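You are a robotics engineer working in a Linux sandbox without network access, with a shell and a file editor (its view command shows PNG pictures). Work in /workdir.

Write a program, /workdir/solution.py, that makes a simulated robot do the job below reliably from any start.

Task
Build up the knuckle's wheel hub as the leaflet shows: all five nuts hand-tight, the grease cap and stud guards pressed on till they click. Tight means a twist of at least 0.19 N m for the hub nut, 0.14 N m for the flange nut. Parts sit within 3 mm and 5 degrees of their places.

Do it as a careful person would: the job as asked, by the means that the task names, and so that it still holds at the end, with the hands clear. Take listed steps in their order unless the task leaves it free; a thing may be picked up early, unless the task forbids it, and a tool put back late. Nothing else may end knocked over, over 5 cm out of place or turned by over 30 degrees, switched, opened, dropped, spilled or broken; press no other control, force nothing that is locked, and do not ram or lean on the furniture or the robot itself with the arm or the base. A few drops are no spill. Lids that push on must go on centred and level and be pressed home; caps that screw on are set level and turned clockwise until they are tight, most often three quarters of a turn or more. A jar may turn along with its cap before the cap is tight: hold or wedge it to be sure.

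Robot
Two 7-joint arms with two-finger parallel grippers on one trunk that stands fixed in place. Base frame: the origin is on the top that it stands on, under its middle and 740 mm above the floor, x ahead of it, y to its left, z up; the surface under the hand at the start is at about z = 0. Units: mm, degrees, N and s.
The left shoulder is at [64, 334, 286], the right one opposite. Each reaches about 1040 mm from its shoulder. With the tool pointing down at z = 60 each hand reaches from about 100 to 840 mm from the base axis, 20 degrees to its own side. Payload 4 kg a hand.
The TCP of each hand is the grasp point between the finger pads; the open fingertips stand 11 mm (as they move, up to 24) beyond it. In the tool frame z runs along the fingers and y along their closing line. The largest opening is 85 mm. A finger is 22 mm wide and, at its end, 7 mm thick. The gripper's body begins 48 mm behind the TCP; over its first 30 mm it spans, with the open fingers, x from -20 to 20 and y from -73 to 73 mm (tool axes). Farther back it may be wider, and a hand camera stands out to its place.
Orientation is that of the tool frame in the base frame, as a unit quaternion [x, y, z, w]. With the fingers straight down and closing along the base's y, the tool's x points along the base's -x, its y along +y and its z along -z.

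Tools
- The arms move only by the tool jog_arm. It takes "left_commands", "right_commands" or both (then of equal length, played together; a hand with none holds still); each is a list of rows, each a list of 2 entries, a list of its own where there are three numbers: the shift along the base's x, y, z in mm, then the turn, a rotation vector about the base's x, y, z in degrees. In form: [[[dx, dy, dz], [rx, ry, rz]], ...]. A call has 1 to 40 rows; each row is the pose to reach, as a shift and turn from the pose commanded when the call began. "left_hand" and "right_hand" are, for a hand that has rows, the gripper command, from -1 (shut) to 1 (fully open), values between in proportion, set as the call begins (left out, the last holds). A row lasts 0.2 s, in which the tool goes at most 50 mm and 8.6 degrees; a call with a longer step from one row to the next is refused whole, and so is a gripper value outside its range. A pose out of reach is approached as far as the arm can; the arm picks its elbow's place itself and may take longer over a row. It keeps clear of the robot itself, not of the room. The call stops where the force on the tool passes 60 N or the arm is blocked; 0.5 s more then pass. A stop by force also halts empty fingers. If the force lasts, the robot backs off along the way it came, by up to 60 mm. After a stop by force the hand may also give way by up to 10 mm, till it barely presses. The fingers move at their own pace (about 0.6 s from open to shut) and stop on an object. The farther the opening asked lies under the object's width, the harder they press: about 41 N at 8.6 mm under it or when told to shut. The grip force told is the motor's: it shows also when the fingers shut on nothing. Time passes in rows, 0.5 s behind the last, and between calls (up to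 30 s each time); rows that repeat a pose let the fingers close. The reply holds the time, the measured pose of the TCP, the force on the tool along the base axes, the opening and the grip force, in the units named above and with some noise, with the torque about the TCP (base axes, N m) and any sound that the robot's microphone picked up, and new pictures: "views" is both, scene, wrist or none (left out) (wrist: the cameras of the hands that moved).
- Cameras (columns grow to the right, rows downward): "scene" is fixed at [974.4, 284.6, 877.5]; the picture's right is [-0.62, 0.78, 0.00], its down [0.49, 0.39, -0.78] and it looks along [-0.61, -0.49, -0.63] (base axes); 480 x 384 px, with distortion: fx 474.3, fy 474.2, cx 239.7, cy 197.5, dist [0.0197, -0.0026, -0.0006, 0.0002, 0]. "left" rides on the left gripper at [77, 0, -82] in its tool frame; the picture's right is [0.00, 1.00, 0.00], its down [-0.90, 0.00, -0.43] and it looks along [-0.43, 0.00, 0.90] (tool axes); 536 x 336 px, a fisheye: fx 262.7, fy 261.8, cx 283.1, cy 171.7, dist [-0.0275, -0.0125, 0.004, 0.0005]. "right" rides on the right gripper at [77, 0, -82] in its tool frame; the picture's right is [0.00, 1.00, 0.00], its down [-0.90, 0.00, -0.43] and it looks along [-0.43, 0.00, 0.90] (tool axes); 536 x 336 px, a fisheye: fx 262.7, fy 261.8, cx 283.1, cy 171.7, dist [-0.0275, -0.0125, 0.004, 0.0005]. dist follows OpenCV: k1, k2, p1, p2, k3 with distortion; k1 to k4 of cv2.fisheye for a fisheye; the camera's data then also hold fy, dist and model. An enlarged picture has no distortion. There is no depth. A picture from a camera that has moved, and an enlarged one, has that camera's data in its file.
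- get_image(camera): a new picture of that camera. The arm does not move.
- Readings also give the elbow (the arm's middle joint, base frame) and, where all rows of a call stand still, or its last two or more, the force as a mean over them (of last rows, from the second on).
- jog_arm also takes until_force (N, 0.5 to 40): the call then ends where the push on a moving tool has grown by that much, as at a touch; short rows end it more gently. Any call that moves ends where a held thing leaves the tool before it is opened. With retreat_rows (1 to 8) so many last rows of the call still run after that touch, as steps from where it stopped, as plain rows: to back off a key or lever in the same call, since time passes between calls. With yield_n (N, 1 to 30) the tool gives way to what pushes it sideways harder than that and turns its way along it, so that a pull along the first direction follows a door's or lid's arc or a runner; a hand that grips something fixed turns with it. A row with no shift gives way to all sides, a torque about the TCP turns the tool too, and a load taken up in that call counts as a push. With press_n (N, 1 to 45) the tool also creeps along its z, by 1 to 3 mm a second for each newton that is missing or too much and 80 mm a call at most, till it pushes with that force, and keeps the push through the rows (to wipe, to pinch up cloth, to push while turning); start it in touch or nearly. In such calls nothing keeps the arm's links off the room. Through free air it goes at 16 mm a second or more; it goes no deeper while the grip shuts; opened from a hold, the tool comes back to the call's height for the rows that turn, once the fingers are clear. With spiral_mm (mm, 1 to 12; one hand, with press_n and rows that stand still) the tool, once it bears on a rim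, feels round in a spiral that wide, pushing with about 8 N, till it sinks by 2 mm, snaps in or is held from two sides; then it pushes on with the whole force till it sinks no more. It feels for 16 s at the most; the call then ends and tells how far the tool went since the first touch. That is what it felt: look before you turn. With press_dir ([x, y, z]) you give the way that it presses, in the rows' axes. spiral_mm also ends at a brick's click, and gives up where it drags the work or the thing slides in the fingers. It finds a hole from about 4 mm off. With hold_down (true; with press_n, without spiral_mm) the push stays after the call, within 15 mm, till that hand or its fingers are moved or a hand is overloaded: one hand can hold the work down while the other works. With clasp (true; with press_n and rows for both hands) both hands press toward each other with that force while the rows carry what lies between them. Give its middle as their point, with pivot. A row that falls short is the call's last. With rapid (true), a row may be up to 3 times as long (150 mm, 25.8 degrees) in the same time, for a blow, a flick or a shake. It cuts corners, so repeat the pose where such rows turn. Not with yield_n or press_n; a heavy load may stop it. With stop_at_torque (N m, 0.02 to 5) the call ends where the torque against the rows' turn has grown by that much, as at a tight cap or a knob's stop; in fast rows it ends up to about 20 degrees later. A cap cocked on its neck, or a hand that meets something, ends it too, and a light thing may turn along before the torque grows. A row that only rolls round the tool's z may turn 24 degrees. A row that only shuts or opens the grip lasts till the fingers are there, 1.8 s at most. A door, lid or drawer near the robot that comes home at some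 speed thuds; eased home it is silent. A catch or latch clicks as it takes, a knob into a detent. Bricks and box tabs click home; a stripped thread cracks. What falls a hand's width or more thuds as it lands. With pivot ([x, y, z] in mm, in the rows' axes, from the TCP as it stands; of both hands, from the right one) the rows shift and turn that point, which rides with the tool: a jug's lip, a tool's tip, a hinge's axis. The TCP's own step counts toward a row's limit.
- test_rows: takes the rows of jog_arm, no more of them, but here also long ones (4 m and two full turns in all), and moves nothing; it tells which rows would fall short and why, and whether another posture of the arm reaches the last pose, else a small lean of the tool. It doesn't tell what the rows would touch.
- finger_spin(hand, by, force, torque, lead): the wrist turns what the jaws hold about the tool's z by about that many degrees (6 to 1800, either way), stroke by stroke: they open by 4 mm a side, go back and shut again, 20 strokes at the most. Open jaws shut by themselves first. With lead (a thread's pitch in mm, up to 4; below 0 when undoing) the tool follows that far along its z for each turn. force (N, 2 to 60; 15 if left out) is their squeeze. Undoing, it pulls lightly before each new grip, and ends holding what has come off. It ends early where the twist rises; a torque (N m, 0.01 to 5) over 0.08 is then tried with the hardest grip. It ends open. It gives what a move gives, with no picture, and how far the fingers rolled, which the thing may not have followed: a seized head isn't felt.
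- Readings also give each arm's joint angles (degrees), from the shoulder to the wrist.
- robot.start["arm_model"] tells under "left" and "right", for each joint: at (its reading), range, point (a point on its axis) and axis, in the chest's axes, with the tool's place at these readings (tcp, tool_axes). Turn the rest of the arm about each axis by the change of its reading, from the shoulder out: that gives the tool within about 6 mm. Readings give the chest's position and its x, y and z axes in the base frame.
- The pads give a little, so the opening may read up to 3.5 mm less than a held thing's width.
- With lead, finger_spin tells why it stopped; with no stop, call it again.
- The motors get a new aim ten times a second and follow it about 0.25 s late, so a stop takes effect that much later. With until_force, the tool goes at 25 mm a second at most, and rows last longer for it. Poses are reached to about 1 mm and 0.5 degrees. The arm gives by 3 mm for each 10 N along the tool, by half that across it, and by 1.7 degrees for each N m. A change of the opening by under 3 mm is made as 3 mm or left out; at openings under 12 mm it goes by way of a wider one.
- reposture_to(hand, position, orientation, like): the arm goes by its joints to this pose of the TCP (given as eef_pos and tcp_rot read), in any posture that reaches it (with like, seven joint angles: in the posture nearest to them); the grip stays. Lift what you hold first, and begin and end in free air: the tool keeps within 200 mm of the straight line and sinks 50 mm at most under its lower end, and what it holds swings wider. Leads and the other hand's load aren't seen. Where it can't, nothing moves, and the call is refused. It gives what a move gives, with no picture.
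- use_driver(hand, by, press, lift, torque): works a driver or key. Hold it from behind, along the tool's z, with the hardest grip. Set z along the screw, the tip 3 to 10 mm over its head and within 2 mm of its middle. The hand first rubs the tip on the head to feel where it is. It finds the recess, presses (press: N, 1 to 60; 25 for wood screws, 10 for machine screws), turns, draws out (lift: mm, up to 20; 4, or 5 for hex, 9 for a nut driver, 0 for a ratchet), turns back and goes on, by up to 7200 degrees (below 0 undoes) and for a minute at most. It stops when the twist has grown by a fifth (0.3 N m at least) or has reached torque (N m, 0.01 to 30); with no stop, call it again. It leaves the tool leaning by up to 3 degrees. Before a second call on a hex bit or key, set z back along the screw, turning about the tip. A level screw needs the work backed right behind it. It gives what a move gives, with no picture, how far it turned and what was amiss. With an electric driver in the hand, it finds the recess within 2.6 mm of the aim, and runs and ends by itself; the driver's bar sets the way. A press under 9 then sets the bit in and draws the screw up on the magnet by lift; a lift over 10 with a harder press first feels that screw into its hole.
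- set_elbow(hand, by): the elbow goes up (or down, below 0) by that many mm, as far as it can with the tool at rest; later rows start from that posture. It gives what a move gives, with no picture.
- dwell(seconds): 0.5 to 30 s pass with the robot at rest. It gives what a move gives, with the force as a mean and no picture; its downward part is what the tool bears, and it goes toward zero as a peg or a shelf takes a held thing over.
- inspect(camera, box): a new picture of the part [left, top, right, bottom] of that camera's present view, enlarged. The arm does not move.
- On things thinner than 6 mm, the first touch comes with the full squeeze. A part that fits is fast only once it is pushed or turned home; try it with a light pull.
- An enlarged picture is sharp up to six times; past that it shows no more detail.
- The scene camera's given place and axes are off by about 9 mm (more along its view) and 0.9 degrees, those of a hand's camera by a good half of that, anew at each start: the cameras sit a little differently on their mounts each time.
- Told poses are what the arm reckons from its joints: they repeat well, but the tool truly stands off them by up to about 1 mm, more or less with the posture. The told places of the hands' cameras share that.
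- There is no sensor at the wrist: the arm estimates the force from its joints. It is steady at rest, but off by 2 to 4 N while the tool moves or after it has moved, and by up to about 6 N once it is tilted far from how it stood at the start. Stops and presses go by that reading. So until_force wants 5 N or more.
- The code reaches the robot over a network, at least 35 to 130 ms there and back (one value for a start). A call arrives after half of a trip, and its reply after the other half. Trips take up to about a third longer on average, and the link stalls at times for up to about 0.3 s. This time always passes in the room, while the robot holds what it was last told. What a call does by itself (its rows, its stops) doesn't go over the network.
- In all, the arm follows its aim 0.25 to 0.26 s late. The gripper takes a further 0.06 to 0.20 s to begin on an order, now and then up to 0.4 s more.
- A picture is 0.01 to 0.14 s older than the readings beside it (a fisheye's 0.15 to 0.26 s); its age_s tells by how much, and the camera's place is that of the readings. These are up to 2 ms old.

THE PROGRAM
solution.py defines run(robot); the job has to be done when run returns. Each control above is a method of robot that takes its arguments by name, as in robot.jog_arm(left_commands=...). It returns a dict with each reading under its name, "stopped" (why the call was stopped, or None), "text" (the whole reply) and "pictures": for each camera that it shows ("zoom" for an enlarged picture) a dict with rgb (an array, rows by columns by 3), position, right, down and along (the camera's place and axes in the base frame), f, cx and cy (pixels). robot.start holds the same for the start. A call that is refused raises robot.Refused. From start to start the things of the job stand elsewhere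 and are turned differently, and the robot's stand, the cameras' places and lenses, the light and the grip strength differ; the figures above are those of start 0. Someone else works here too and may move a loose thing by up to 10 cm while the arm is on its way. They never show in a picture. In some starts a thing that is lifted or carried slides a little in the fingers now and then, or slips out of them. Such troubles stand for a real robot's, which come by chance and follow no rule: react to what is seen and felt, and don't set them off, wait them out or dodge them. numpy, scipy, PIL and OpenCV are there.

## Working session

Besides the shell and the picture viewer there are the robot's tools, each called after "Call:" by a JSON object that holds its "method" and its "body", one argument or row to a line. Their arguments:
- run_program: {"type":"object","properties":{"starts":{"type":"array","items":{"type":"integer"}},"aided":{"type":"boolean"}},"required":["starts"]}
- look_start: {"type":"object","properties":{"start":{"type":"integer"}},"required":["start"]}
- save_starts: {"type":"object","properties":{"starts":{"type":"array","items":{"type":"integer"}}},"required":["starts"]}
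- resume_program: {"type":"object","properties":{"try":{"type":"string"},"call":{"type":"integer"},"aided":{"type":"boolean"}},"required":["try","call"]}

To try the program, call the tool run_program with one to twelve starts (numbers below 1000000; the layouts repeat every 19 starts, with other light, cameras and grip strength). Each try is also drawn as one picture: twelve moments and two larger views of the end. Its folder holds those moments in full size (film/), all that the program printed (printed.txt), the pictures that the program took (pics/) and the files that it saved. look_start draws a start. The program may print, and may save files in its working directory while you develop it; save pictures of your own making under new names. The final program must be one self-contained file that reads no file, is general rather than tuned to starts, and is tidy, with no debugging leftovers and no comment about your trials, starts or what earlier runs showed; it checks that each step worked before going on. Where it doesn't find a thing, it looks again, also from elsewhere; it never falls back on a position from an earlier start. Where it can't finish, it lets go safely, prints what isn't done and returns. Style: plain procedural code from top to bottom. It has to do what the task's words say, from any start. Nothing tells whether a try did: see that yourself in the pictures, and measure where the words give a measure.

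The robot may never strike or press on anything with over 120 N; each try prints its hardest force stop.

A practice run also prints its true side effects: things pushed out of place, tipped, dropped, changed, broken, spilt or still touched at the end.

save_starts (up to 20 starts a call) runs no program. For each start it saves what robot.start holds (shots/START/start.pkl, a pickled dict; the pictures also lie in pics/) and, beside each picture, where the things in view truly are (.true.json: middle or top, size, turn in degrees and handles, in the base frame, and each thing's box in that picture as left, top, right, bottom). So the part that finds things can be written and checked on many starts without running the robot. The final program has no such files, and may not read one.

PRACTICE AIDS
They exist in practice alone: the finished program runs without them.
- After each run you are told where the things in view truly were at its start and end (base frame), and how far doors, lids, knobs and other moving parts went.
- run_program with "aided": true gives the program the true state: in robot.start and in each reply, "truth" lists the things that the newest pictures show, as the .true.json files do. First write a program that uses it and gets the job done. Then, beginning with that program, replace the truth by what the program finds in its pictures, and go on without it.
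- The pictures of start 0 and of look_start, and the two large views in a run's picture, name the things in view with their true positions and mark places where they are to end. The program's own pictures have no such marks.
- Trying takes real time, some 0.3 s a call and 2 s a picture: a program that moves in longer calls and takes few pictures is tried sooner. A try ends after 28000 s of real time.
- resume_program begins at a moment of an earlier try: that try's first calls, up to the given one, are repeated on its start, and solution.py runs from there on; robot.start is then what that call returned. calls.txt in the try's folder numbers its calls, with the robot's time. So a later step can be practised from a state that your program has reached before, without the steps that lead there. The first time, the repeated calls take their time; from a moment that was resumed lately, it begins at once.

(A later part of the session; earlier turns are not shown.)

Call:
{"method": "run_program", "body": {
  "starts": [1]
}}

```text
start 1: the program ran to its end; ended at 14 s after 15 calls; force stops 0; side effects: none; picture: runs/004_start1/film.png
truly, at the start (base frame, mm): splash shield middle [242.0, -581.0, 8.0], turned -2.0 degrees; bearing unit middle [405.0, -465.0, 24.0], turned -82.0 degrees; grease seal middle [410.0, -659.0, 4.0], turned 4.0 degrees; wheel hub middle [409.0, -74.0, 38.0], turned 98.0 degrees; hub washer middle [215.0, 85.0, 14.0], turned 90.0 degrees; guide bush middle [485.0, -288.0, 15.0], turned -124.0 degrees; guide bush middle [80.0, -175.0, 15.0], turned 135.0 degrees; speed sensor middle [195.0, 176.0, 19.0], turned 60.0 degrees; flange nut middle [158.0, -145.0, 7.0], turned 40.0 degrees; flange nut middle [244.0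, 10.0, 7.0], turned -170.0 degrees; flange nut middle [294.0, -160.0, 7.0], turned -123.0 degrees; flange nut middle [450.0, 162.0, 7.0], turned -13.0 degrees; hub nut middle [314.0, 173.0, 7.0], turned -91.0 degrees; grease cap middle [420.0, -288.0, 12.0], turned -62.0 degrees; stud guard middle [281.0, -61.0, 13.0], turned 10.0 degrees; stud guard middle [373.0, 92.0, 13.0], turned 174.0 degrees
truly, at the end (base frame, mm): splash shield middle [242.0, -581.0, 8.0], turned -2.0 degrees; bearing unit middle [405.0, -465.0, 24.0], turned -82.0 degrees; grease seal middle [410.0, -659.0, 4.0], turned 4.0 degrees; wheel hub middle [409.0, -74.0, 38.0], turned 98.0 degrees; hub washer middle [215.0, 85.0, 14.0], turned 90.0 degrees; guide bush middle [485.0, -288.0, 15.0], turned -124.0 degrees; guide bush middle [80.0, -175.0, 15.0], turned 135.0 degrees; speed sensor middle [195.0, 176.0, 19.0], turned 60.0 degrees; flange nut middle [158.0, -145.0, 7.0], turned 40.0 degrees; flange nut middle [244.0, 10.0, 7.0], turned -170.0 degrees; flange nut middle [294.0, -160.0, 7.0], turned -123.0 degrees; flange nut middle [450.0, 162.0, 7.0], turned -13.0 degrees; hub nut middle [314.0, 173.0, 7.0], turned -91.0 degrees; grease cap middle [420.0, -288.0, 12.0], turned -62.0 degrees; stud guard middle [281.0, -61.0, 13.0], turned 10.0 degrees; stud guard middle [373.0, 92.0, 13.0], turned 174.0 degrees
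0.2
right_joint angles: [71.3, -21.8, 37.3, 105.8, 13.4, 91.8, 144.6]
right_elbow: [17.0, -477.0, 678.1]
right joints allow a turn about the tool's z of: [350.0, -90.0]
chest position: [-0.1, 0.1, 285.7]
chest axes: [[1.0, 0.0, 0.0], [0.0, 1.0, 0.0], [0.0, 0.0, 1.0]]
clock: 5.2
left_eef_pos: [349.8, 199.9, 400.2]
left_tcp_rot: [-0.001, 1.0, 0.0, 0.0]
left_force: [0.4, -1.3, 0.2]
left_torque: [0.07, 0.13, 0.21]
left_opening: 85.1
left_gripper_force: 0.1
left_joint angles: [13.6, 0.7, -10.5, 88.7, 0.2, 90.5, 155.8]
left_elbow: [65.0, 334.1, 707.0]
right_eef_pos: [229.8, -290.0, 330.1]
right_tcp_rot: [-0.003, 1.0, 0.003, 0.002]
right_force: [-0.5, 0.8, -0.6]
right_torque: [-0.05, -0.04, 0.16]
right_opening: 85.1
right_gripper_force: 0.0
right_joint angles: [69.2, -26.6, 31.1, 118.0, 13.4, 85.1, 138.4]
right_elbow: [0.0, -506.2, 663.0]
right joints allow a turn about the tool's z of: [360.0, -100.0]
chest position: [-0.1, 0.1, 285.7]
chest axes: [[1.0, 0.0, 0.0], [0.0, 1.0, 0.0], [0.0, 0.0, 1.0]]
clock: 8.6
left_eef_pos: [349.9, 200.0, 400.2]
left_tcp_rot: [-0.001, 1.0, 0.0, 0.001]
left_force: [0.5, -1.3, 0.3]
left_torque: [0.08, 0.14, 0.21]
left_opening: 85.1
left_gripper_force: 0.0
left_joint angles: [13.6, 0.7, -10.5, 88.7, 0.2, 90.5, 155.7]
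left_elbow: [65.0, 334.1, 707.0]
right_eef_pos: [299.7, -308.2, 329.7]
right_tcp_rot: [-0.705, 0.709, -0.002, 0.003]
right_force: [-0.9, -1.1, 0.1]
right_torque: [0.16, -0.02, 0.09]
right_opening: 85.1
right_gripper_force: 0.0
right_joint angles: [135.1, -61.4, 38.4, 111.8, 38.4, 117.4, 175.3]
right_elbow: [325.0, -585.1, 491.1]
right joints allow a turn about the tool's z of: [360.0, 0.0]
chest position: [-0.1, 0.1, 285.7]
chest axes: [[1.0, 0.0001, 0.0], [-0.0001, 1.0, 0.0], [0.0, 0.0, 1.0]]
clock: 14.1
left_eef_pos: [349.9, 199.9, 400.2]
left_tcp_rot: [-0.001, 1.0, 0.0, 0.0]
left_force: [0.4, -1.3, 0.2]
left_torque: [0.07, 0.14, 0.22]
left_opening: 85.1
left_gripper_force: 0.0
left_joint angles: [13.6, 0.8, -10.5, 88.7, 0.2, 90.5, 155.7]
left_elbow: [66.1, 333.8, 707.0]
right_eef_pos: [300.7, -271.8, 329.9]
right_tcp_rot: [0.706, 0.708, 0.003, 0.001]
right_force: [0.1, -0.8, -0.2]
right_torque: [0.15, 0.15, 0.08]
right_opening: 85.1
right_gripper_force: 0.1
right_joint angles: [81.2, -18.1, 49.8, 111.2, 14.1, 80.7, 55.0]
right_elbow: [48.2, -456.1, 687.0]
right joints allow a turn about the tool's z of: [250.0, -180.0]
chest position: [-0.1, 0.1, 285.7]
chest axes: [[1.0, 0.0, 0.0], [0.0, 1.0, 0.0], [0.0, 0.0, 1.0]]
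```

```bash
cd /workdir; ls runs/004_start1 runs/004_start1/pics; head -30 runs/004_start1/printed.txt; cat > dev/sheet.py <<'EOF'
import sys,glob,numpy as np
from PIL import Image, ImageDraw
def sheet(ims,out,cols=3,scale=1.0,labels=None):
    ims=[Image.fromarray(i) if isinstance(i,np.ndarray) else i for i in ims]
    w=int(max(i.width for i in ims)*scale);h=int(max(i.height for i in ims)*scale)
    rows=(len(ims)+cols-1)//cols
    S=Image.new('RGB',(w*cols,h*rows))
    for k,i in enumerate(ims):
        i=i.convert('RGB').resize((int(i.width*scale),int(i.height*scale)),Image.LANCZOS)
        if labels: ImageDraw.Draw(i).text((3,3),str(labels[k]),fill=(255,255,0))
        S.paste(i,((k%cols)*w,(k//cols)*h))
    S.save(out)
if __name__=='__main__':
    out,cols,scale=sys.argv[1],int(sys.argv[2]),float(sys.argv[3])
    fs=sys.argv[4:]
    sheet([Image.open(f) for f in fs],out,cols,scale,[f.split('/')[-1] for f in fs])
EOF
python3 dev/sheet.py v/a.png 2 1.4 $(ls runs/004_start1/pics/*.png | tail -8)
```

```text
runs/004_start1:
calls.txt
film
film.png
log.pkl
pics
printed.txt
solution.py

runs/004_start1/pics:
000_left.json
000_left.png
000_right.json
000_right.png
000_scene.json
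000_scene.png
003_right.json
003_right.png
005_right.json
005_right.png
006_zoom.json
006_zoom.png
009_right.json
009_right.png
010_zoom.json
010_zoom.png
012_right.json
012_right.png
013_zoom.json
013_zoom.png
016_right.json
016_right.png
017_zoom.json
017_zoom.png
clock: 1.9
left_eef_pos: [349.6, 200.4, 400.4]
left_tcp_rot: [-0.002, 1.0, -0.001, 0.001]
left_force: [0.4, -1.3, 0.2]
left_torque: [0.08, 0.14, 0.21]
left_opening: 85.1
left_gripper_force: 0.1
left_joint angles: [13.5, 0.6, -10.4, 88.8, 0.1, 90.5, 155.9]
left_elbow: [63.9, 334.9, 707.0]
right_eef_pos: [261.3, -270.8, 469.7]
right_tcp_rot: [0.002, 1.0, 0.001, -0.001]
right_force: [-0.1, -0.2, 0.0]
right_torque: [-0.03, -0.05, -0.03]
right_opening: 85.1
right_gripper_force: 0.0
right_joint angles: [72.5, -18.7, 33.6, 88.4, 10.6, 107.1, 142.6]
right_elbow: [26.1, -458.1, 684.9]
left joints allow a turn about the tool's z of: [20.0, -330.0]
chest position: [-0.1, 0.1, 285.7]
chest axes: [[1.0, 0.0001, 0.0], [-0.0001, 1.0, 0.0], [0.0, 0.0, 1.0]]
dict_keys(['stopped', 'text', 'clock', 'left_eef_pos', 'left_tcp_rot', 'left_force', 'left_torque', 'left_opening', 'left_gripper_force', 'left_joint angles', 'left_elbow', 'right_eef_pos', 'right_tcp_rot', 'right_force', 'right_torque', 'right_opening', 'right_gripper_force', 'right_joint angles', 'right_elbow', "left joints allow a turn about the tool's z of", 'chest position', 'chest axes', 'pictures'])
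clock: 3.0
left_eef_pos: [349.8, 199.9, 400.2]
left_tcp_rot: [-0.001, 1.0, 0.0, 0.001]
left_force: [0.4, -1.3, 0.2]
left_torque: [0.08, 0.14, 0.22]
left_opening: 85.1
left_gripper_force: 0.1
left_joint angles: [13.6, 0.7, -10.5, 88.7, 0.2, 90.5, 155.8]
left_elbow: [65.0, 334.1, 707.0]
```

View /workdir/v/a.png

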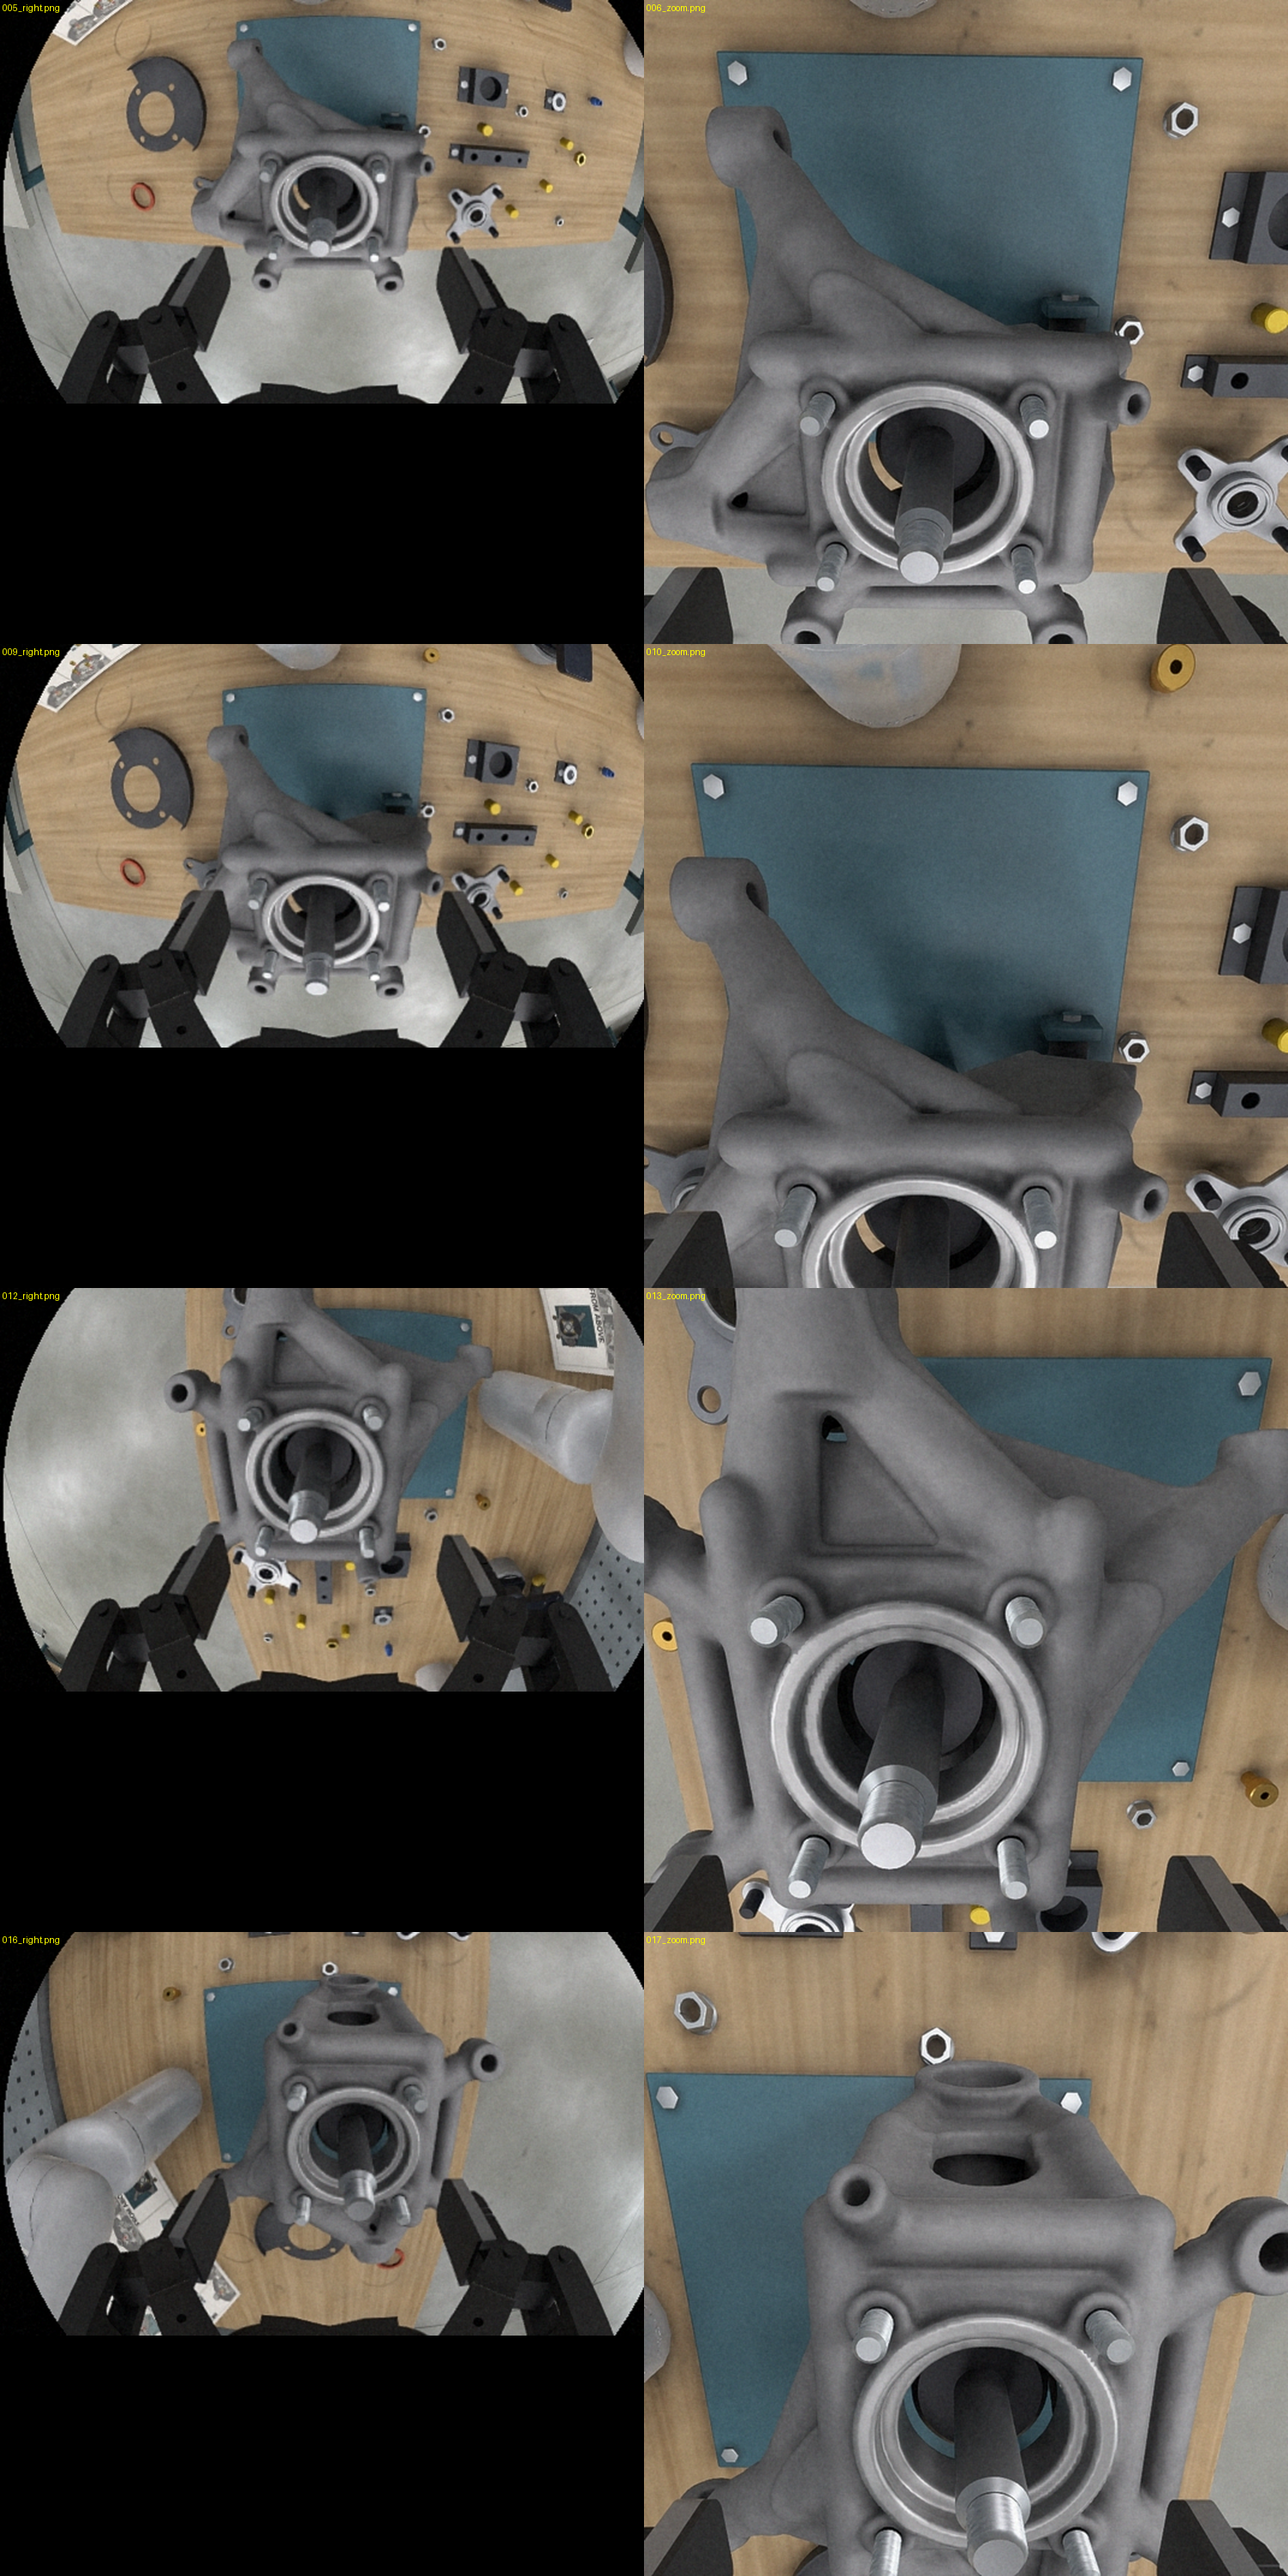

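```bash
cd /workdir; cat > dev/base0.py <<'EOF'
import numpy as np, pickle, time
from scipy.spatial.transform import Rotation as Rot
S={}
LOG=[]
MODEL={}
def note(r):
    S.update({k:v for k,v in r.items() if k!='pictures'})
    return r
def pose(h):
    return np.array(S[h+'_eef_pos'],float), Rot.from_quat(S[h+'_tcp_rot'])
def down(yaw=0,tilt=0):
    return Rot.from_euler('z',yaw,degrees=True)*Rot.from_euler('y',tilt,degrees=True)*Rot.from_quat([1,0,0,0])
def move(robot,h,p,R=None,step=45,rest=0,**kw):
    p0,R0=pose(h)
    R=R0 if R is None else R
    d=np.array(p,float)-p0; rv=(R*R0.inv()).as_rotvec(degrees=True)
    n=int(max(1,np.ceil(np.linalg.norm(d)/step),np.ceil(np.linalg.norm(rv)/8)))
    rows=[[list(map(float,d*(i+1)/n)),list(map(float,rv*(i+1)/n))] for i in range(n)]
    rows+=[rows[-1]]*rest
    r=note(robot.jog_arm(**{h+'_commands':rows},**kw))
    print('move',h,np.round(p,1),'->',S[h+'_eef_pos'],S[h+'_tcp_rot'],S[h+'_joint angles'],S[h+'_elbow'],S[h+'_force'],S[h+'_opening'],r['stopped'],S['clock'])
    return r
def shot(robot,h,box=None,tag=''):
    r=robot.get_image(camera=h) if box is None else robot.inspect(camera=h,box=[int(round(b)) for b in box])
    p=r['pictures'][h if box is None else 'zoom']
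    LOG.append(dict(tag=tag,hand=h,pic=p,state=dict(S),box=box))
    return p
def dump(name='log.pkl'):
    pickle.dump(LOG,open(name,'wb'))
def proj_raw(p,X):
    d=np.array(X,float)-p['position']
    x,y,z=d@p['right'],d@p['down'],d@p['along']
    r=np.hypot(x,y); th=np.arctan2(r,z); k=p['dist']
    td=th*(1+k[0]*th**2+k[1]*th**4+k[2]*th**6+k[3]*th**8)
    return np.array([p['cx']+p['f']*td*x/r,p['cy']+p['fy']*td*y/r])
def zoom_at(robot,h,X,half,tag=''):
    p,R=pose(h); M=R.as_matrix()
    c=dict(robot.start['pictures'][h]); c['position']=p+M@[77,0,-82]; c['right']=M@[0,1,0]; c['down']=M@[-.9033,0,-.429]; c['along']=M@[-.429,0,.9033]
    u=proj_raw(c,X); s=half/np.linalg.norm(np.array(X)-c['position'])*c['f']
    box=[max(0,u[0]-s),max(0,u[1]-s),min(536,u[0]+s),min(336,u[1]+s)]
    return shot(robot,h,box,tag)
def repost(robot,h,p,yaw,tilt=0):
    b=np.array([60,330 if h=='left' else -330]); az=np.degrees(np.arctan2(p[1]-b[1],p[0]-b[0]))
    sg=-1 if h=='left' else 1
    rel=(yaw-az+180)%360-180
    r=note(robot.reposture_to(hand=h,position=list(map(float,p)),orientation=list(map(float,down(yaw,tilt).as_quat())),like=[float(sg*az),10,0,90,0,80,float(sg*rel)]))
    print('repost',h,p,'->',S[h+'_eef_pos'],S[h+'_tcp_rot'],S[h+'_joint angles'],S[h+'_elbow'],r['stopped'],S['clock'])
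    return r
EOF
cat dev/base0.py > solution.py; cat >> solution.py <<'EOF'
def run(robot):
    note(robot.start)
    t0=time.time()
    r=repost(robot,'left',[330,400,350],0); print(r['text'])
    repost(robot,'right',[330,-290,400],0)
    K=np.array([330,-290,220])
    for yaw in [0,60,120,60,0,-60,-120]:
        if len(LOG)>4 and yaw>=0:
            move(robot,'right',[330,-290,360],down(yaw)); continue
        move(robot,'right',[330,-290,360],down(yaw),rest=3)
        shot(robot,'right',tag='K')
        zoom_at(robot,'right',K,75,'K')
    print('t',time.time()-t0)
    move(robot,'right',[330,-290,400],down(0))
    move(robot,'right',[330,-20,400],down(40))
    C=np.array([330,0,0])
    for yaw,z,dx,dy in [(40,250,0,0),(130,250,0,0),(40,130,0,60),(-50,130,0,60),(-130,200,0,60),(-50,250,50,100)]:
        move(robot,'right',[330+dx,dy,z],down(yaw),rest=3)
        shot(robot,'right',tag='C')
        zoom_at(robot,'right',[330,40,0],130,'C')
    print('t',time.time()-t0)
    dump()
EOF
```

```text
(no output)
```

Call:
{"method": "run_program", "body": {
  "starts": [1]
}}

```text
start 1: the program ran to its end; ended at 60 s after 39 calls; force stops 0; side effects: none; picture: runs/005_start1/film.png
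truly, at the start (base frame, mm): splash shield middle [242.0, -581.0, 8.0], turned -2.0 degrees; bearing unit middle [405.0, -465.0, 24.0], turned -82.0 degrees; grease seal middle [410.0, -659.0, 4.0], turned 4.0 degrees; wheel hub middle [409.0, -74.0, 38.0], turned 98.0 degrees; hub washer middle [215.0, 85.0, 14.0], turned 90.0 degrees; guide bush middle [485.0, -288.0, 15.0], turned -124.0 degrees; guide bush middle [80.0, -175.0, 15.0], turned 135.0 degrees; speed sensor middle [195.0, 176.0, 19.0], turned 60.0 degrees; flange nut middle [158.0, -145.0, 7.0], turned 40.0 degrees; flange nut middle [244.0, 10.0, 7.0], turned -170.0 degrees; flange nut middle [294.0, -160.0, 7.0], turned -123.0 degrees; flange nut middle [450.0, 162.0, 7.0], turned -13.0 degrees; hub nut middle [314.0, 173.0, 7.0], turned -91.0 degrees; grease cap middle [420.0, -288.0, 12.0], turned -62.0 degrees; stud guard middle [281.0, -61.0, 13.0], turned 10.0 degrees; stud guard middle [373.0, 92.0, 13.0], turned 174.0 degrees
truly, at the end (base frame, mm): splash shield middle [242.0, -581.0, 8.0], turned -2.0 degrees; bearing unit middle [405.0, -465.0, 24.0], turned -82.0 degrees; grease seal middle [410.0, -659.0, 4.0], turned 4.0 degrees; wheel hub middle [409.0, -74.0, 38.0], turned 98.0 degrees; hub washer middle [215.0, 85.0, 14.0], turned 90.0 degrees; guide bush middle [485.0, -288.0, 15.0], turned -124.0 degrees; guide bush middle [80.0, -175.0, 15.0], turned 135.0 degrees; speed sensor middle [195.0, 176.0, 19.0], turned 60.0 degrees; flange nut middle [158.0, -145.0, 7.0], turned 40.0 degrees; flange nut middle [244.0, 10.0, 7.0], turned -170.0 degrees; flange nut middle [294.0, -160.0, 7.0], turned -123.0 degrees; flange nut middle [450.0, 162.0, 7.0], turned -13.0 degrees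; hub nut middle [314.0, 173.0, 7.0], turned -91.0 degrees; grease cap middle [420.0, -288.0, 12.0], turned -62.0 degrees; stud guard middle [281.0, -61.0, 13.0], turned 10.0 degrees; stud guard middle [373.0, 92.0, 13.0], turned 174.0 degrees
360.0] [0.868, 0.497, 0.0, -0.001] [-1.0, -5.1, -8.1, 101.5, -0.8, 83.7, 52.6] [21.9, -335.0, 705.0] [-0.9, -0.2, 0.2] 85.1 None 19.6
move right [ 330 -290  360] -> [330.0, -290.5, 360.6] [0.5, 0.866, -0.003, 0.0] [3.4, -5.1, -4.3, 101.5, -0.1, 83.8, 112.2] [21.9, -338.1, 705.0] [-0.5, -0.1, 0.1] 85.1 None 22.6
move right [ 330 -290  360] -> [330.2, -290.0, 359.3] [0.867, 0.499, 0.0, -0.001] [-0.3, -5.2, -7.5, 101.7, -0.7, 83.5, 52.8] [21.2, -335.1, 705.0] [-0.7, 0.6, 0.0] 85.1 None 25.1
move right [ 330 -290  360] -> [330.0, -290.1, 359.9] [1.0, 0.0, 0.0, 0.003] [-4.0, -5.1, -11.0, 101.5, -0.7, 83.7, -6.9] [21.1, -333.0, 705.1] [-1.1, 0.1, 0.7] 85.1 None 27.3
move right [ 330 -290  360] -> [329.9, -289.9, 359.9] [0.866, -0.499, 0.0, -0.002] [-7.8, -5.3, -14.0, 101.5, -1.4, 83.5, -65.8] [19.2, -329.9, 705.0] [0.0, 0.2, -0.2] 85.1 None 30.2
move right [ 330 -290  360] -> [329.7, -289.6, 359.9] [-0.501, 0.866, 0.0, -0.001] [-11.7, -5.1, -17.7, 101.3, -1.5, 83.7, -125.7] [20.0, -328.2, 704.9] [-1.0, -0.2, -0.4] 85.1 None 33.3
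t 34.84753108024597
move right [ 330 -290  400] -> [330.0, -290.5, 400.8] [1.0, 0.003, 0.0, 0.0] [-2.6, -5.5, -9.3, 94.4, -0.9, 91.0, -6.3] [18.0, -334.0, 704.9] [-0.2, -0.5, -0.9] 85.1 None 37.1
move right [330 -20 400] -> [329.4, -19.4, 399.2] [0.94, 0.34, -0.002, 0.004] [24.2, 16.8, -35.9, 72.9, 10.0, 93.7, -18.6] [171.0, -287.0, 690.0] [-0.8, -0.9, -0.1] 85.1 None 39.1
move right [330   0 250] -> [330.7, -0.7, 250.8] [0.94, 0.342, 0.002, -0.004] [26.1, 22.4, -34.0, 93.7, 13.1, 67.6, -23.1] [204.0, -266.9, 676.0] [-0.3, 0.1, 0.1] 85.1 None 41.2
move right [330   0 250] -> [330.3, 0.0, 249.6] [0.424, 0.906, 0.003, 0.0] [13.3, 29.2, -56.7, 93.1, 25.6, 71.3, 55.0] [257.1, -292.0, 655.8] [-0.9, 1.2, 0.4] 85.1 None 45.0
move right [330  60 130] -> [329.7, 60.2, 129.8] [0.939, 0.343, -0.004, -0.001] [38.1, 36.5, -26.4, 94.9, 18.7, 53.4, -31.2] [259.2, -182.0, 626.0] [-0.9, -0.1, 0.2] 85.1 None 48.9
move right [330  60 130] -> [330.4, 60.2, 130.4] [0.906, -0.423, 0.002, 0.0] [53.8, 33.2, -2.2, 95.8, 1.9, 50.9, -106.9] [200.0, -146.9, 638.0] [-0.3, 0.6, 0.6] 85.1 None 52.8
move right [330  60 200] -> [329.7, 59.4, 199.5] [-0.423, 0.906, 0.0, 0.002] [70.0, 28.5, 22.5, 91.1, -11.7, 62.5, -174.7] [135.1, -141.0, 653.9] [-0.5, 0.3, 0.4] 85.1 None 56.3
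move right [380 100 250] -> [379.9, 100.5, 250.7] [0.906, -0.423, 0.0, 0.002] [55.4, 33.5, 3.9, 70.7, -2.1, 76.1, -101.6] [196.0, -141.8, 637.0] [-0.9, -0.1, 0.4] 85.1 None 59.8
t 67.52878093719482
```

```bash
cd /workdir; d=$(ls -d runs/* | tail -1); echo $d; cat $d/printed.txt | cut -c1-260
```

```text
runs/005_start1
repost left [330, 400, 350] -> [330.0, 400.1, 350.4] [1.0, -0.002, -0.001, 0.001] [-19.5, -4.2, -4.2, 102.5, -0.3, 81.7, 15.6] [28.9, 324.9, 705.0] None 6.8
clock: 6.8
left_eef_pos: [330.0, 400.1, 350.4]
left_tcp_rot: [1.0, -0.002, -0.001, 0.001]
left_force: [2.3, -0.5, -0.2]
left_torque: [0.03, 0.36, -0.03]
left_opening: 85.1
left_gripper_force: 0.1
left_joint angles: [-19.5, -4.2, -4.2, 102.5, -0.3, 81.7, 15.6]
left_elbow: [28.9, 324.9, 705.0]
right_eef_pos: [261.3, -270.8, 469.7]
right_tcp_rot: [0.002, 1.0, 0.001, -0.001]
right_force: [0.0, -0.2, 0.0]
right_torque: [0.03, -0.02, 0.01]
right_opening: 85.1
right_gripper_force: 0.0
right_joint angles: [72.5, -18.7, 33.6, 88.4, 10.6, 107.1, 142.6]
right_elbow: [26.9, -456.8, 685.1]
chest position: [-0.1, 0.1, 285.7]
chest axes: [[1.0, 0.0, 0.0], [0.0, 1.0, 0.0], [0.0, 0.0, 1.0]]
repost right [330, -290, 400] -> [330.0, -290.0, 399.9] [1.0, 0.001, 0.0, 0.001] [-5.4, -5.5, -11.9, 94.4, -1.0, 90.9, -6.3] [18.2, -332.1, 705.2] None 15.1
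move right [ 330 -290  360] -> [329.7, -289.6, 359.9] [1.0, 0.002, 0.001, 0.001] [-5.3, -5.3, -12.1, 101.6, -1.0, 83.5, -6.5] [19.9, -331.8, 704.8] [0.4, 0.4, 0.7] 85.1 None 16.5
move right [ 330 -290  360] -> [330.3, -289.8, 360.0] [0.868, 0.497, 0.0, -0.001] [-1.0, -5.1, -8.1, 101.5, -0.8, 83.7, 52.6] [21.9, -335.0, 705.0] [-0.9, -0.2, 0.2] 85.1 None 19.6
move right [ 330 -290  360] -> [330.0, -290.5, 360.6] [0.5, 0.866, -0.003, 0.0] [3.4, -5.1, -4.3, 101.5, -0.1, 83.8, 112.2] [21.9, -338.1, 705.0] [-0.5, -0.1, 0.1] 85.1 None 22.6
move right [ 330 -290  360] -> [330.2, -290.0, 359.3] [0.867, 0.499, 0.0, -0.001] [-0.3, -5.2, -7.5, 101.7, -0.7, 83.5, 52.8] [21.2, -335.1, 705.0] [-0.7, 0.6, 0.0] 85.1 None 25.1
move right [ 330 -290  360] -> [330.0, -290.1, 359.9] [1.0, 0.0, 0.0, 0.003] [-4.0, -5.1, -11.0, 101.5, -0.7, 83.7, -6.9] [21.1, -333.0, 705.1] [-1.1, 0.1, 0.7] 85.1 None 27.3
move right [ 330 -290  360] -> [329.9, -289.9, 359.9] [0.866, -0.499, 0.0, -0.002] [-7.8, -5.3, -14.0, 101.5, -1.4, 83.5, -65.8] [19.2, -329.9, 705.0] [0.0, 0.2, -0.2] 85.1 None 30.2
move right [ 330 -290  360] -> [329.7, -289.6, 359.9] [-0.501, 0.866, 0.0, -0.001] [-11.7, -5.1, -17.7, 101.3, -1.5, 83.7, -125.7] [20.0, -328.2, 704.9] [-1.0, -0.2, -0.4] 85.1 None 33.3
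t 34.84753108024597
move right [ 330 -290  400] -> [330.0, -290.5, 400.8] [1.0, 0.003, 0.0, 0.0] [-2.6, -5.5, -9.3, 94.4, -0.9, 91.0, -6.3] [18.0, -334.0, 704.9] [-0.2, -0.5, -0.9] 85.1 None 37.1
move right [330 -20 400] -> [329.4, -19.4, 399.2] [0.94, 0.34, -0.002, 0.004] [24.2, 16.8, -35.9, 72.9, 10.0, 93.7, -18.6] [171.0, -287.0, 690.0] [-0.8, -0.9, -0.1] 85.1 None 39.1
move right [330   0 250] -> [330.7, -0.7, 250.8] [0.94, 0.342, 0.002, -0.004] [26.1, 22.4, -34.0, 93.7, 13.1, 67.6, -23.1] [204.0, -266.9, 676.0] [-0.3, 0.1, 0.1] 85.1 None 41.2
move right [330   0 250] -> [330.3, 0.0, 249.6] [0.424, 0.906, 0.003, 0.0] [13.3, 29.2, -56.7, 93.1, 25.6, 71.3, 55.0] [257.1, -292.0, 655.8] [-0.9, 1.2, 0.4] 85.1 None 45.0
move right [330  60 130] -> [329.7, 60.2, 129.8] [0.939, 0.343, -0.004, -0.001] [38.1, 36.5, -26.4, 94.9, 18.7, 53.4, -31.2] [259.2, -182.0, 626.0] [-0.9, -0.1, 0.2] 85.1 None 48.9
move right [330  60 130] -> [330.4, 60.2, 130.4] [0.906, -0.423, 0.002, 0.0] [53.8, 33.2, -2.2, 95.8, 1.9, 50.9, -106.9] [200.0, -146.9, 638.0] [-0.3, 0.6, 0.6] 85.1 None 52.8
move right [330  60 200] -> [329.7, 59.4, 199.5] [-0.423, 0.906, 0.0, 0.002] [70.0, 28.5, 22.5, 91.1, -11.7, 62.5, -174.7] [135.1, -141.0, 653.9] [-0.5, 0.3, 0.4] 85.1 None 56.3
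move right [380 100 250] -> [379.9, 100.5, 250.7] [0.906, -0.423, 0.0, 0.002] [55.4, 33.5, 3.9, 70.7, -2.1, 76.1, -101.6] [196.0, -141.8, 637.0] [-0.9, -0.1, 0.4] 85.1 None 59.8
t 67.52878093719482
```

```bash
cd /workdir; python3 - <<'EOF'
import pickle,sys
sys.path.insert(0,'dev')
from sheet import sheet
L=pickle.load(open('runs/005_start1/log.pkl','rb'))
for e in L: print(e['tag'],e['box'],e['pic']['rgb'].shape,e['pic']['f'],e['pic']['cx'],e['pic']['cy'],e['pic'].get('age_s'),e['pic']['position'])
sheet([e['pic']['rgb'] for e in L if e['box'] is not None],'v/a.png',4,0.9)
EOF
```

```text
K None (336, 536, 3) 262.7 283.1 171.7 0.23 [ 405.8 -288.8  441.9]
K [np.float64(199.35016792720103), np.float64(59.166856300064936), np.float64(367.1205900697928), np.float64(226.9372784426567)] (536, 536, 3) 748.0 268.2 364.8 0.226 [ 405.8 -288.8  441.9]
K None (336, 536, 3) 262.7 283.1 171.7 0.222 [ 368.7 -223.6  441.8]
K [np.float64(199.40028560739853), np.float64(59.72786527958823), np.float64(366.99096066324074), np.float64(227.31854033543044)] (536, 536, 3) 749.1 268.2 363.0 0.208 [ 368.7 -223.6  441.8]
K None (336, 536, 3) 262.7 283.1 171.7 0.204 [ 291.3 -223.6  442. ]
K [np.float64(200.4493397416603), np.float64(58.17413090685454), np.float64(367.9444870552062), np.float64(225.66927822040043)] (536, 536, 3) 746.9 264.7 368.1 0.2 [ 291.4 -223.6  442. ]
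K None (336, 536, 3) 262.7 283.1 171.7 0.229 [ 367.5 -356.7  441.8]
K [np.float64(199.67088095800244), np.float64(58.70277692756086), np.float64(367.5352322165731), np.float64(226.56712818613147)] (536, 536, 3) 748.0 264.7 364.8 0.225 [ 367.5 -356.7  441.8]
K None (336, 536, 3) 262.7 283.1 171.7 0.221 [ 290.7 -356.1  442. ]
K [np.float64(198.55054035450746), np.float64(59.242051741125934), np.float64(366.30628277814003), np.float64(226.99779416475855)] (536, 536, 3) 752.9 269.9 365.4 0.207 [ 290.7 -356.1  442. ]
C None (336, 536, 3) 262.7 283.1 171.7 0.213 [388.5  48.1 333.2]
C [np.float64(158.63397343190616), 0, np.float64(360.3042349776573), np.float64(198.15820637576303)] (536, 536, 3) 535.1 340.2 474.7 0.199 [388.5  48.1 333.2]
C None (336, 536, 3) 262.7 283.1 171.7 0.228 [279.8  58.8 331.6]
C [np.float64(200.49711261851218), 0, np.float64(403.8085388244819), np.float64(194.26430567546146)] (536, 536, 3) 528.8 210.3 475.3 0.215 [279.8  58.8 331.6]
C None (336, 536, 3) 262.7 283.1 171.7 0.211 [388.4 110.  211.3]
C [np.float64(153.34303029337636), np.float64(11.384748522295723), np.float64(449.94025232318756), np.float64(307.981970552107)] (536, 536, 3) 334.4 222.9 298.5 0.208 [388.4 110.  211.4]
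C None (336, 536, 3) 262.7 283.1 171.7 0.227 [378.8   1.4 212.6]
C [np.float64(145.16148753220182), 0, np.float64(453.14203110831374), np.float64(284.3156494671309)] (536, 536, 3) 312.5 228.1 336.2 0.224 [378.7   1.4 212.6]
C None (336, 536, 3) 262.7 283.1 171.7 0.209 [279.2   0.7 281.2]
C [np.float64(153.3488976832208), 0, np.float64(390.18607218711804), np.float64(230.57014648596981)] (536, 536, 3) 444.5 300.0 410.0 0.206 [279.3   0.7 281.2]
C None (336, 536, 3) 262.7 283.1 171.7 0.225 [428.9  41.9 332.4]
C [np.float64(243.3203631250616), np.float64(7.645948629579848), np.float64(439.93949675539943), np.float64(204.26508225991768)] (536, 536, 3) 517.8 94.5 461.3 0.221 [428.9  41.9 332.5]
```

View /workdir/v/a.png

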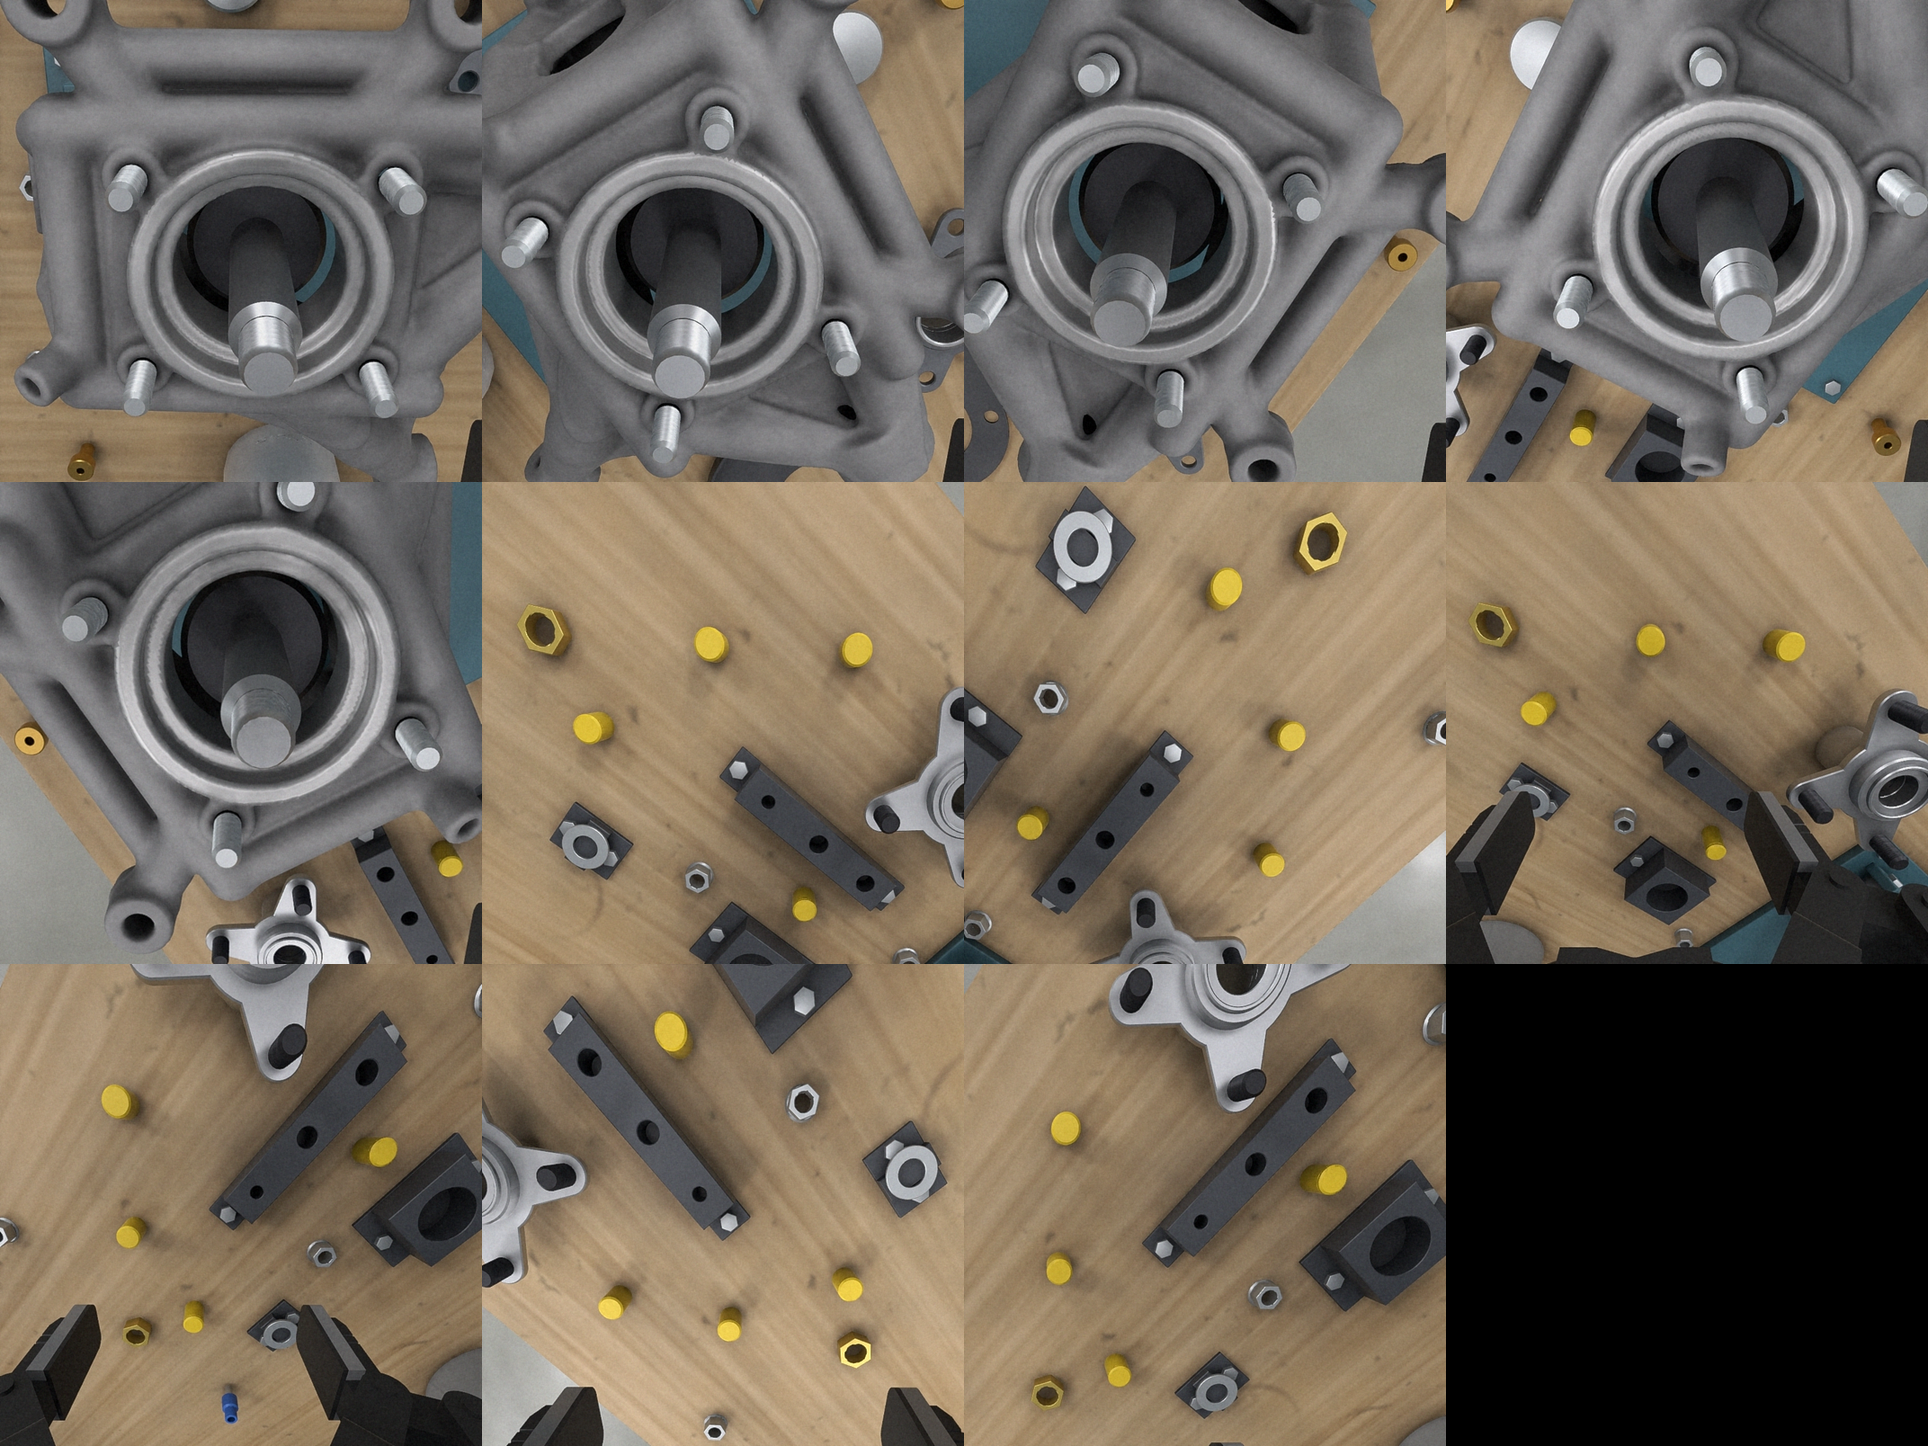

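```bash
cd /workdir; python3 - <<'EOF'
import pickle,sys,numpy as np
from scipy.spatial.transform import Rotation as Rot
np.set_printoptions(precision=2,suppress=True,linewidth=150)
L=pickle.load(open('runs/005_start1/log.pkl','rb'))
def show(p,s,h):
    R=Rot.from_quat(s[h+'_tcp_rot']).as_matrix(); t=np.array(s[h+'_eef_pos'])
    C=np.array([p['right'],p['down'],p['along']]).T
    N=np.array([[0,1,0],[-.9033,0,-.429],[-.429,0,.9033]]).T
    print(h,R.T@(p['position']-t), Rot.from_matrix(R.T@C@N.T).as_rotvec(degrees=True))
for e in L[::2]: show(e['pic'],e['state'],e['hand'])
for s in range(8):
    d=pickle.load(open(f'shots/{s}/start.pkl','rb'))
    for h in ['left','right']: show(d['pictures'][h],d,h)
    print({k:v for k,v in d['pictures']['right'].items() if k in('f','fy','cx','cy','dist')})
EOF
```

```text
right [ 76.27  -0.33 -81.85] [-0.04 -0.15  0.09]
right [ 76.61  -0.54 -81.72] [ 0.02 -0.24  0.07]
right [ 77.04  -0.49 -81.63] [ 0.03 -0.13  0.07]
right [ 76.49   0.68 -82.06] [-0.05 -0.    0.03]
right [ 77.23   0.74 -81.97] [ 0.01 -0.02  0.06]
right [ 76.18  -0.75 -81.9 ] [-0.07 -0.09  0.06]
right [ 77.71  -0.66 -81.81] [ 0.07 -0.2  -0.04]
right [ 76.42  -0.62 -82.02] [ 0.04 -0.08  0.05]
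right [ 76.45   0.51 -81.92] [-0.03 -0.02  0.06]
right [ 77.13   0.89 -81.98] [0.02 0.   0.11]
right [ 76.53   0.35 -81.57] [-0.01 -0.05 -0.04]
left [ 78.     0.06 -79.9 ] [-0.07 -0.01  0.06]
right [ 75.8   0.6 -81.8] [-0.06 -0.    0.03]
{'f': 262.7, 'cx': 283.1, 'cy': 171.7, 'fy': 261.8, 'dist': array([-0.03, -0.01,  0.  ,  0.  ])}
left [ 76.54  -0.69 -80.45] [0.12 0.01 0.01]
right [ 77.37   0.35 -81.64] [ 0.08 -0.05  0.03]
{'f': 262.7, 'cx': 283.1, 'cy': 171.7, 'fy': 261.8, 'dist': array([-0.03, -0.01,  0.  ,  0.  ])}
left [ 77.    -1.24 -80.3 ] [0.04 0.01 0.03]
right [ 76.4    0.54 -79.3 ] [ 0.02  0.01 -0.03]
{'f': 262.7, 'cx': 283.1, 'cy': 171.7, 'fy': 261.8, 'dist': array([-0.03, -0.01,  0.  ,  0.  ])}
left [ 77.1  -0.8 -80.2] [-0.04 -0.1   0.03]
right [ 77.3    0.65 -81.8 ] [-0.03 -0.14  0.  ]
{'f': 262.7, 'cx': 283.1, 'cy': 171.7, 'fy': 261.8, 'dist': array([-0.03, -0.01,  0.  ,  0.  ])}
left [ 76.1   -0.25 -80.4 ] [-0.05 -0.18  0.08]
right [ 77.7   -0.39 -82.  ] [-0.02 -0.2   0.03]
{'f': 262.7, 'cx': 283.1, 'cy': 171.7, 'fy': 261.8, 'dist': array([-0.03, -0.01,  0.  ,  0.  ])}
left [ 76.78   0.9  -80.31] [ 0.05 -0.    0.02]
right [ 76.5  -0.2 -81.5] [ 0.05 -0.13 -0.02]
{'f': 262.7, 'cx': 283.1, 'cy': 171.7, 'fy': 261.8, 'dist': array([-0.03, -0.01,  0.  ,  0.  ])}
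left [ 75.48  -0.42 -80.1 ] [ 0.04 -0.08 -0.09]
right [ 77.8   -0.71 -82.1 ] [ 0.05 -0.15  0.04]
{'f': 262.7, 'cx': 283.1, 'cy': 171.7, 'fy': 261.8, 'dist': array([-0.03, -0.01,  0.  ,  0.  ])}
left [ 76.8   0.6 -80.6] [ 0.01 -0.1   0.04]
right [ 76.4   -0.62 -81.8 ] [-0.01 -0.04 -0.02]
{'f': 262.7, 'cx': 283.1, 'cy': 171.7, 'fy': 261.8, 'dist': array([-0.03, -0.01,  0.  ,  0.  ])}
```

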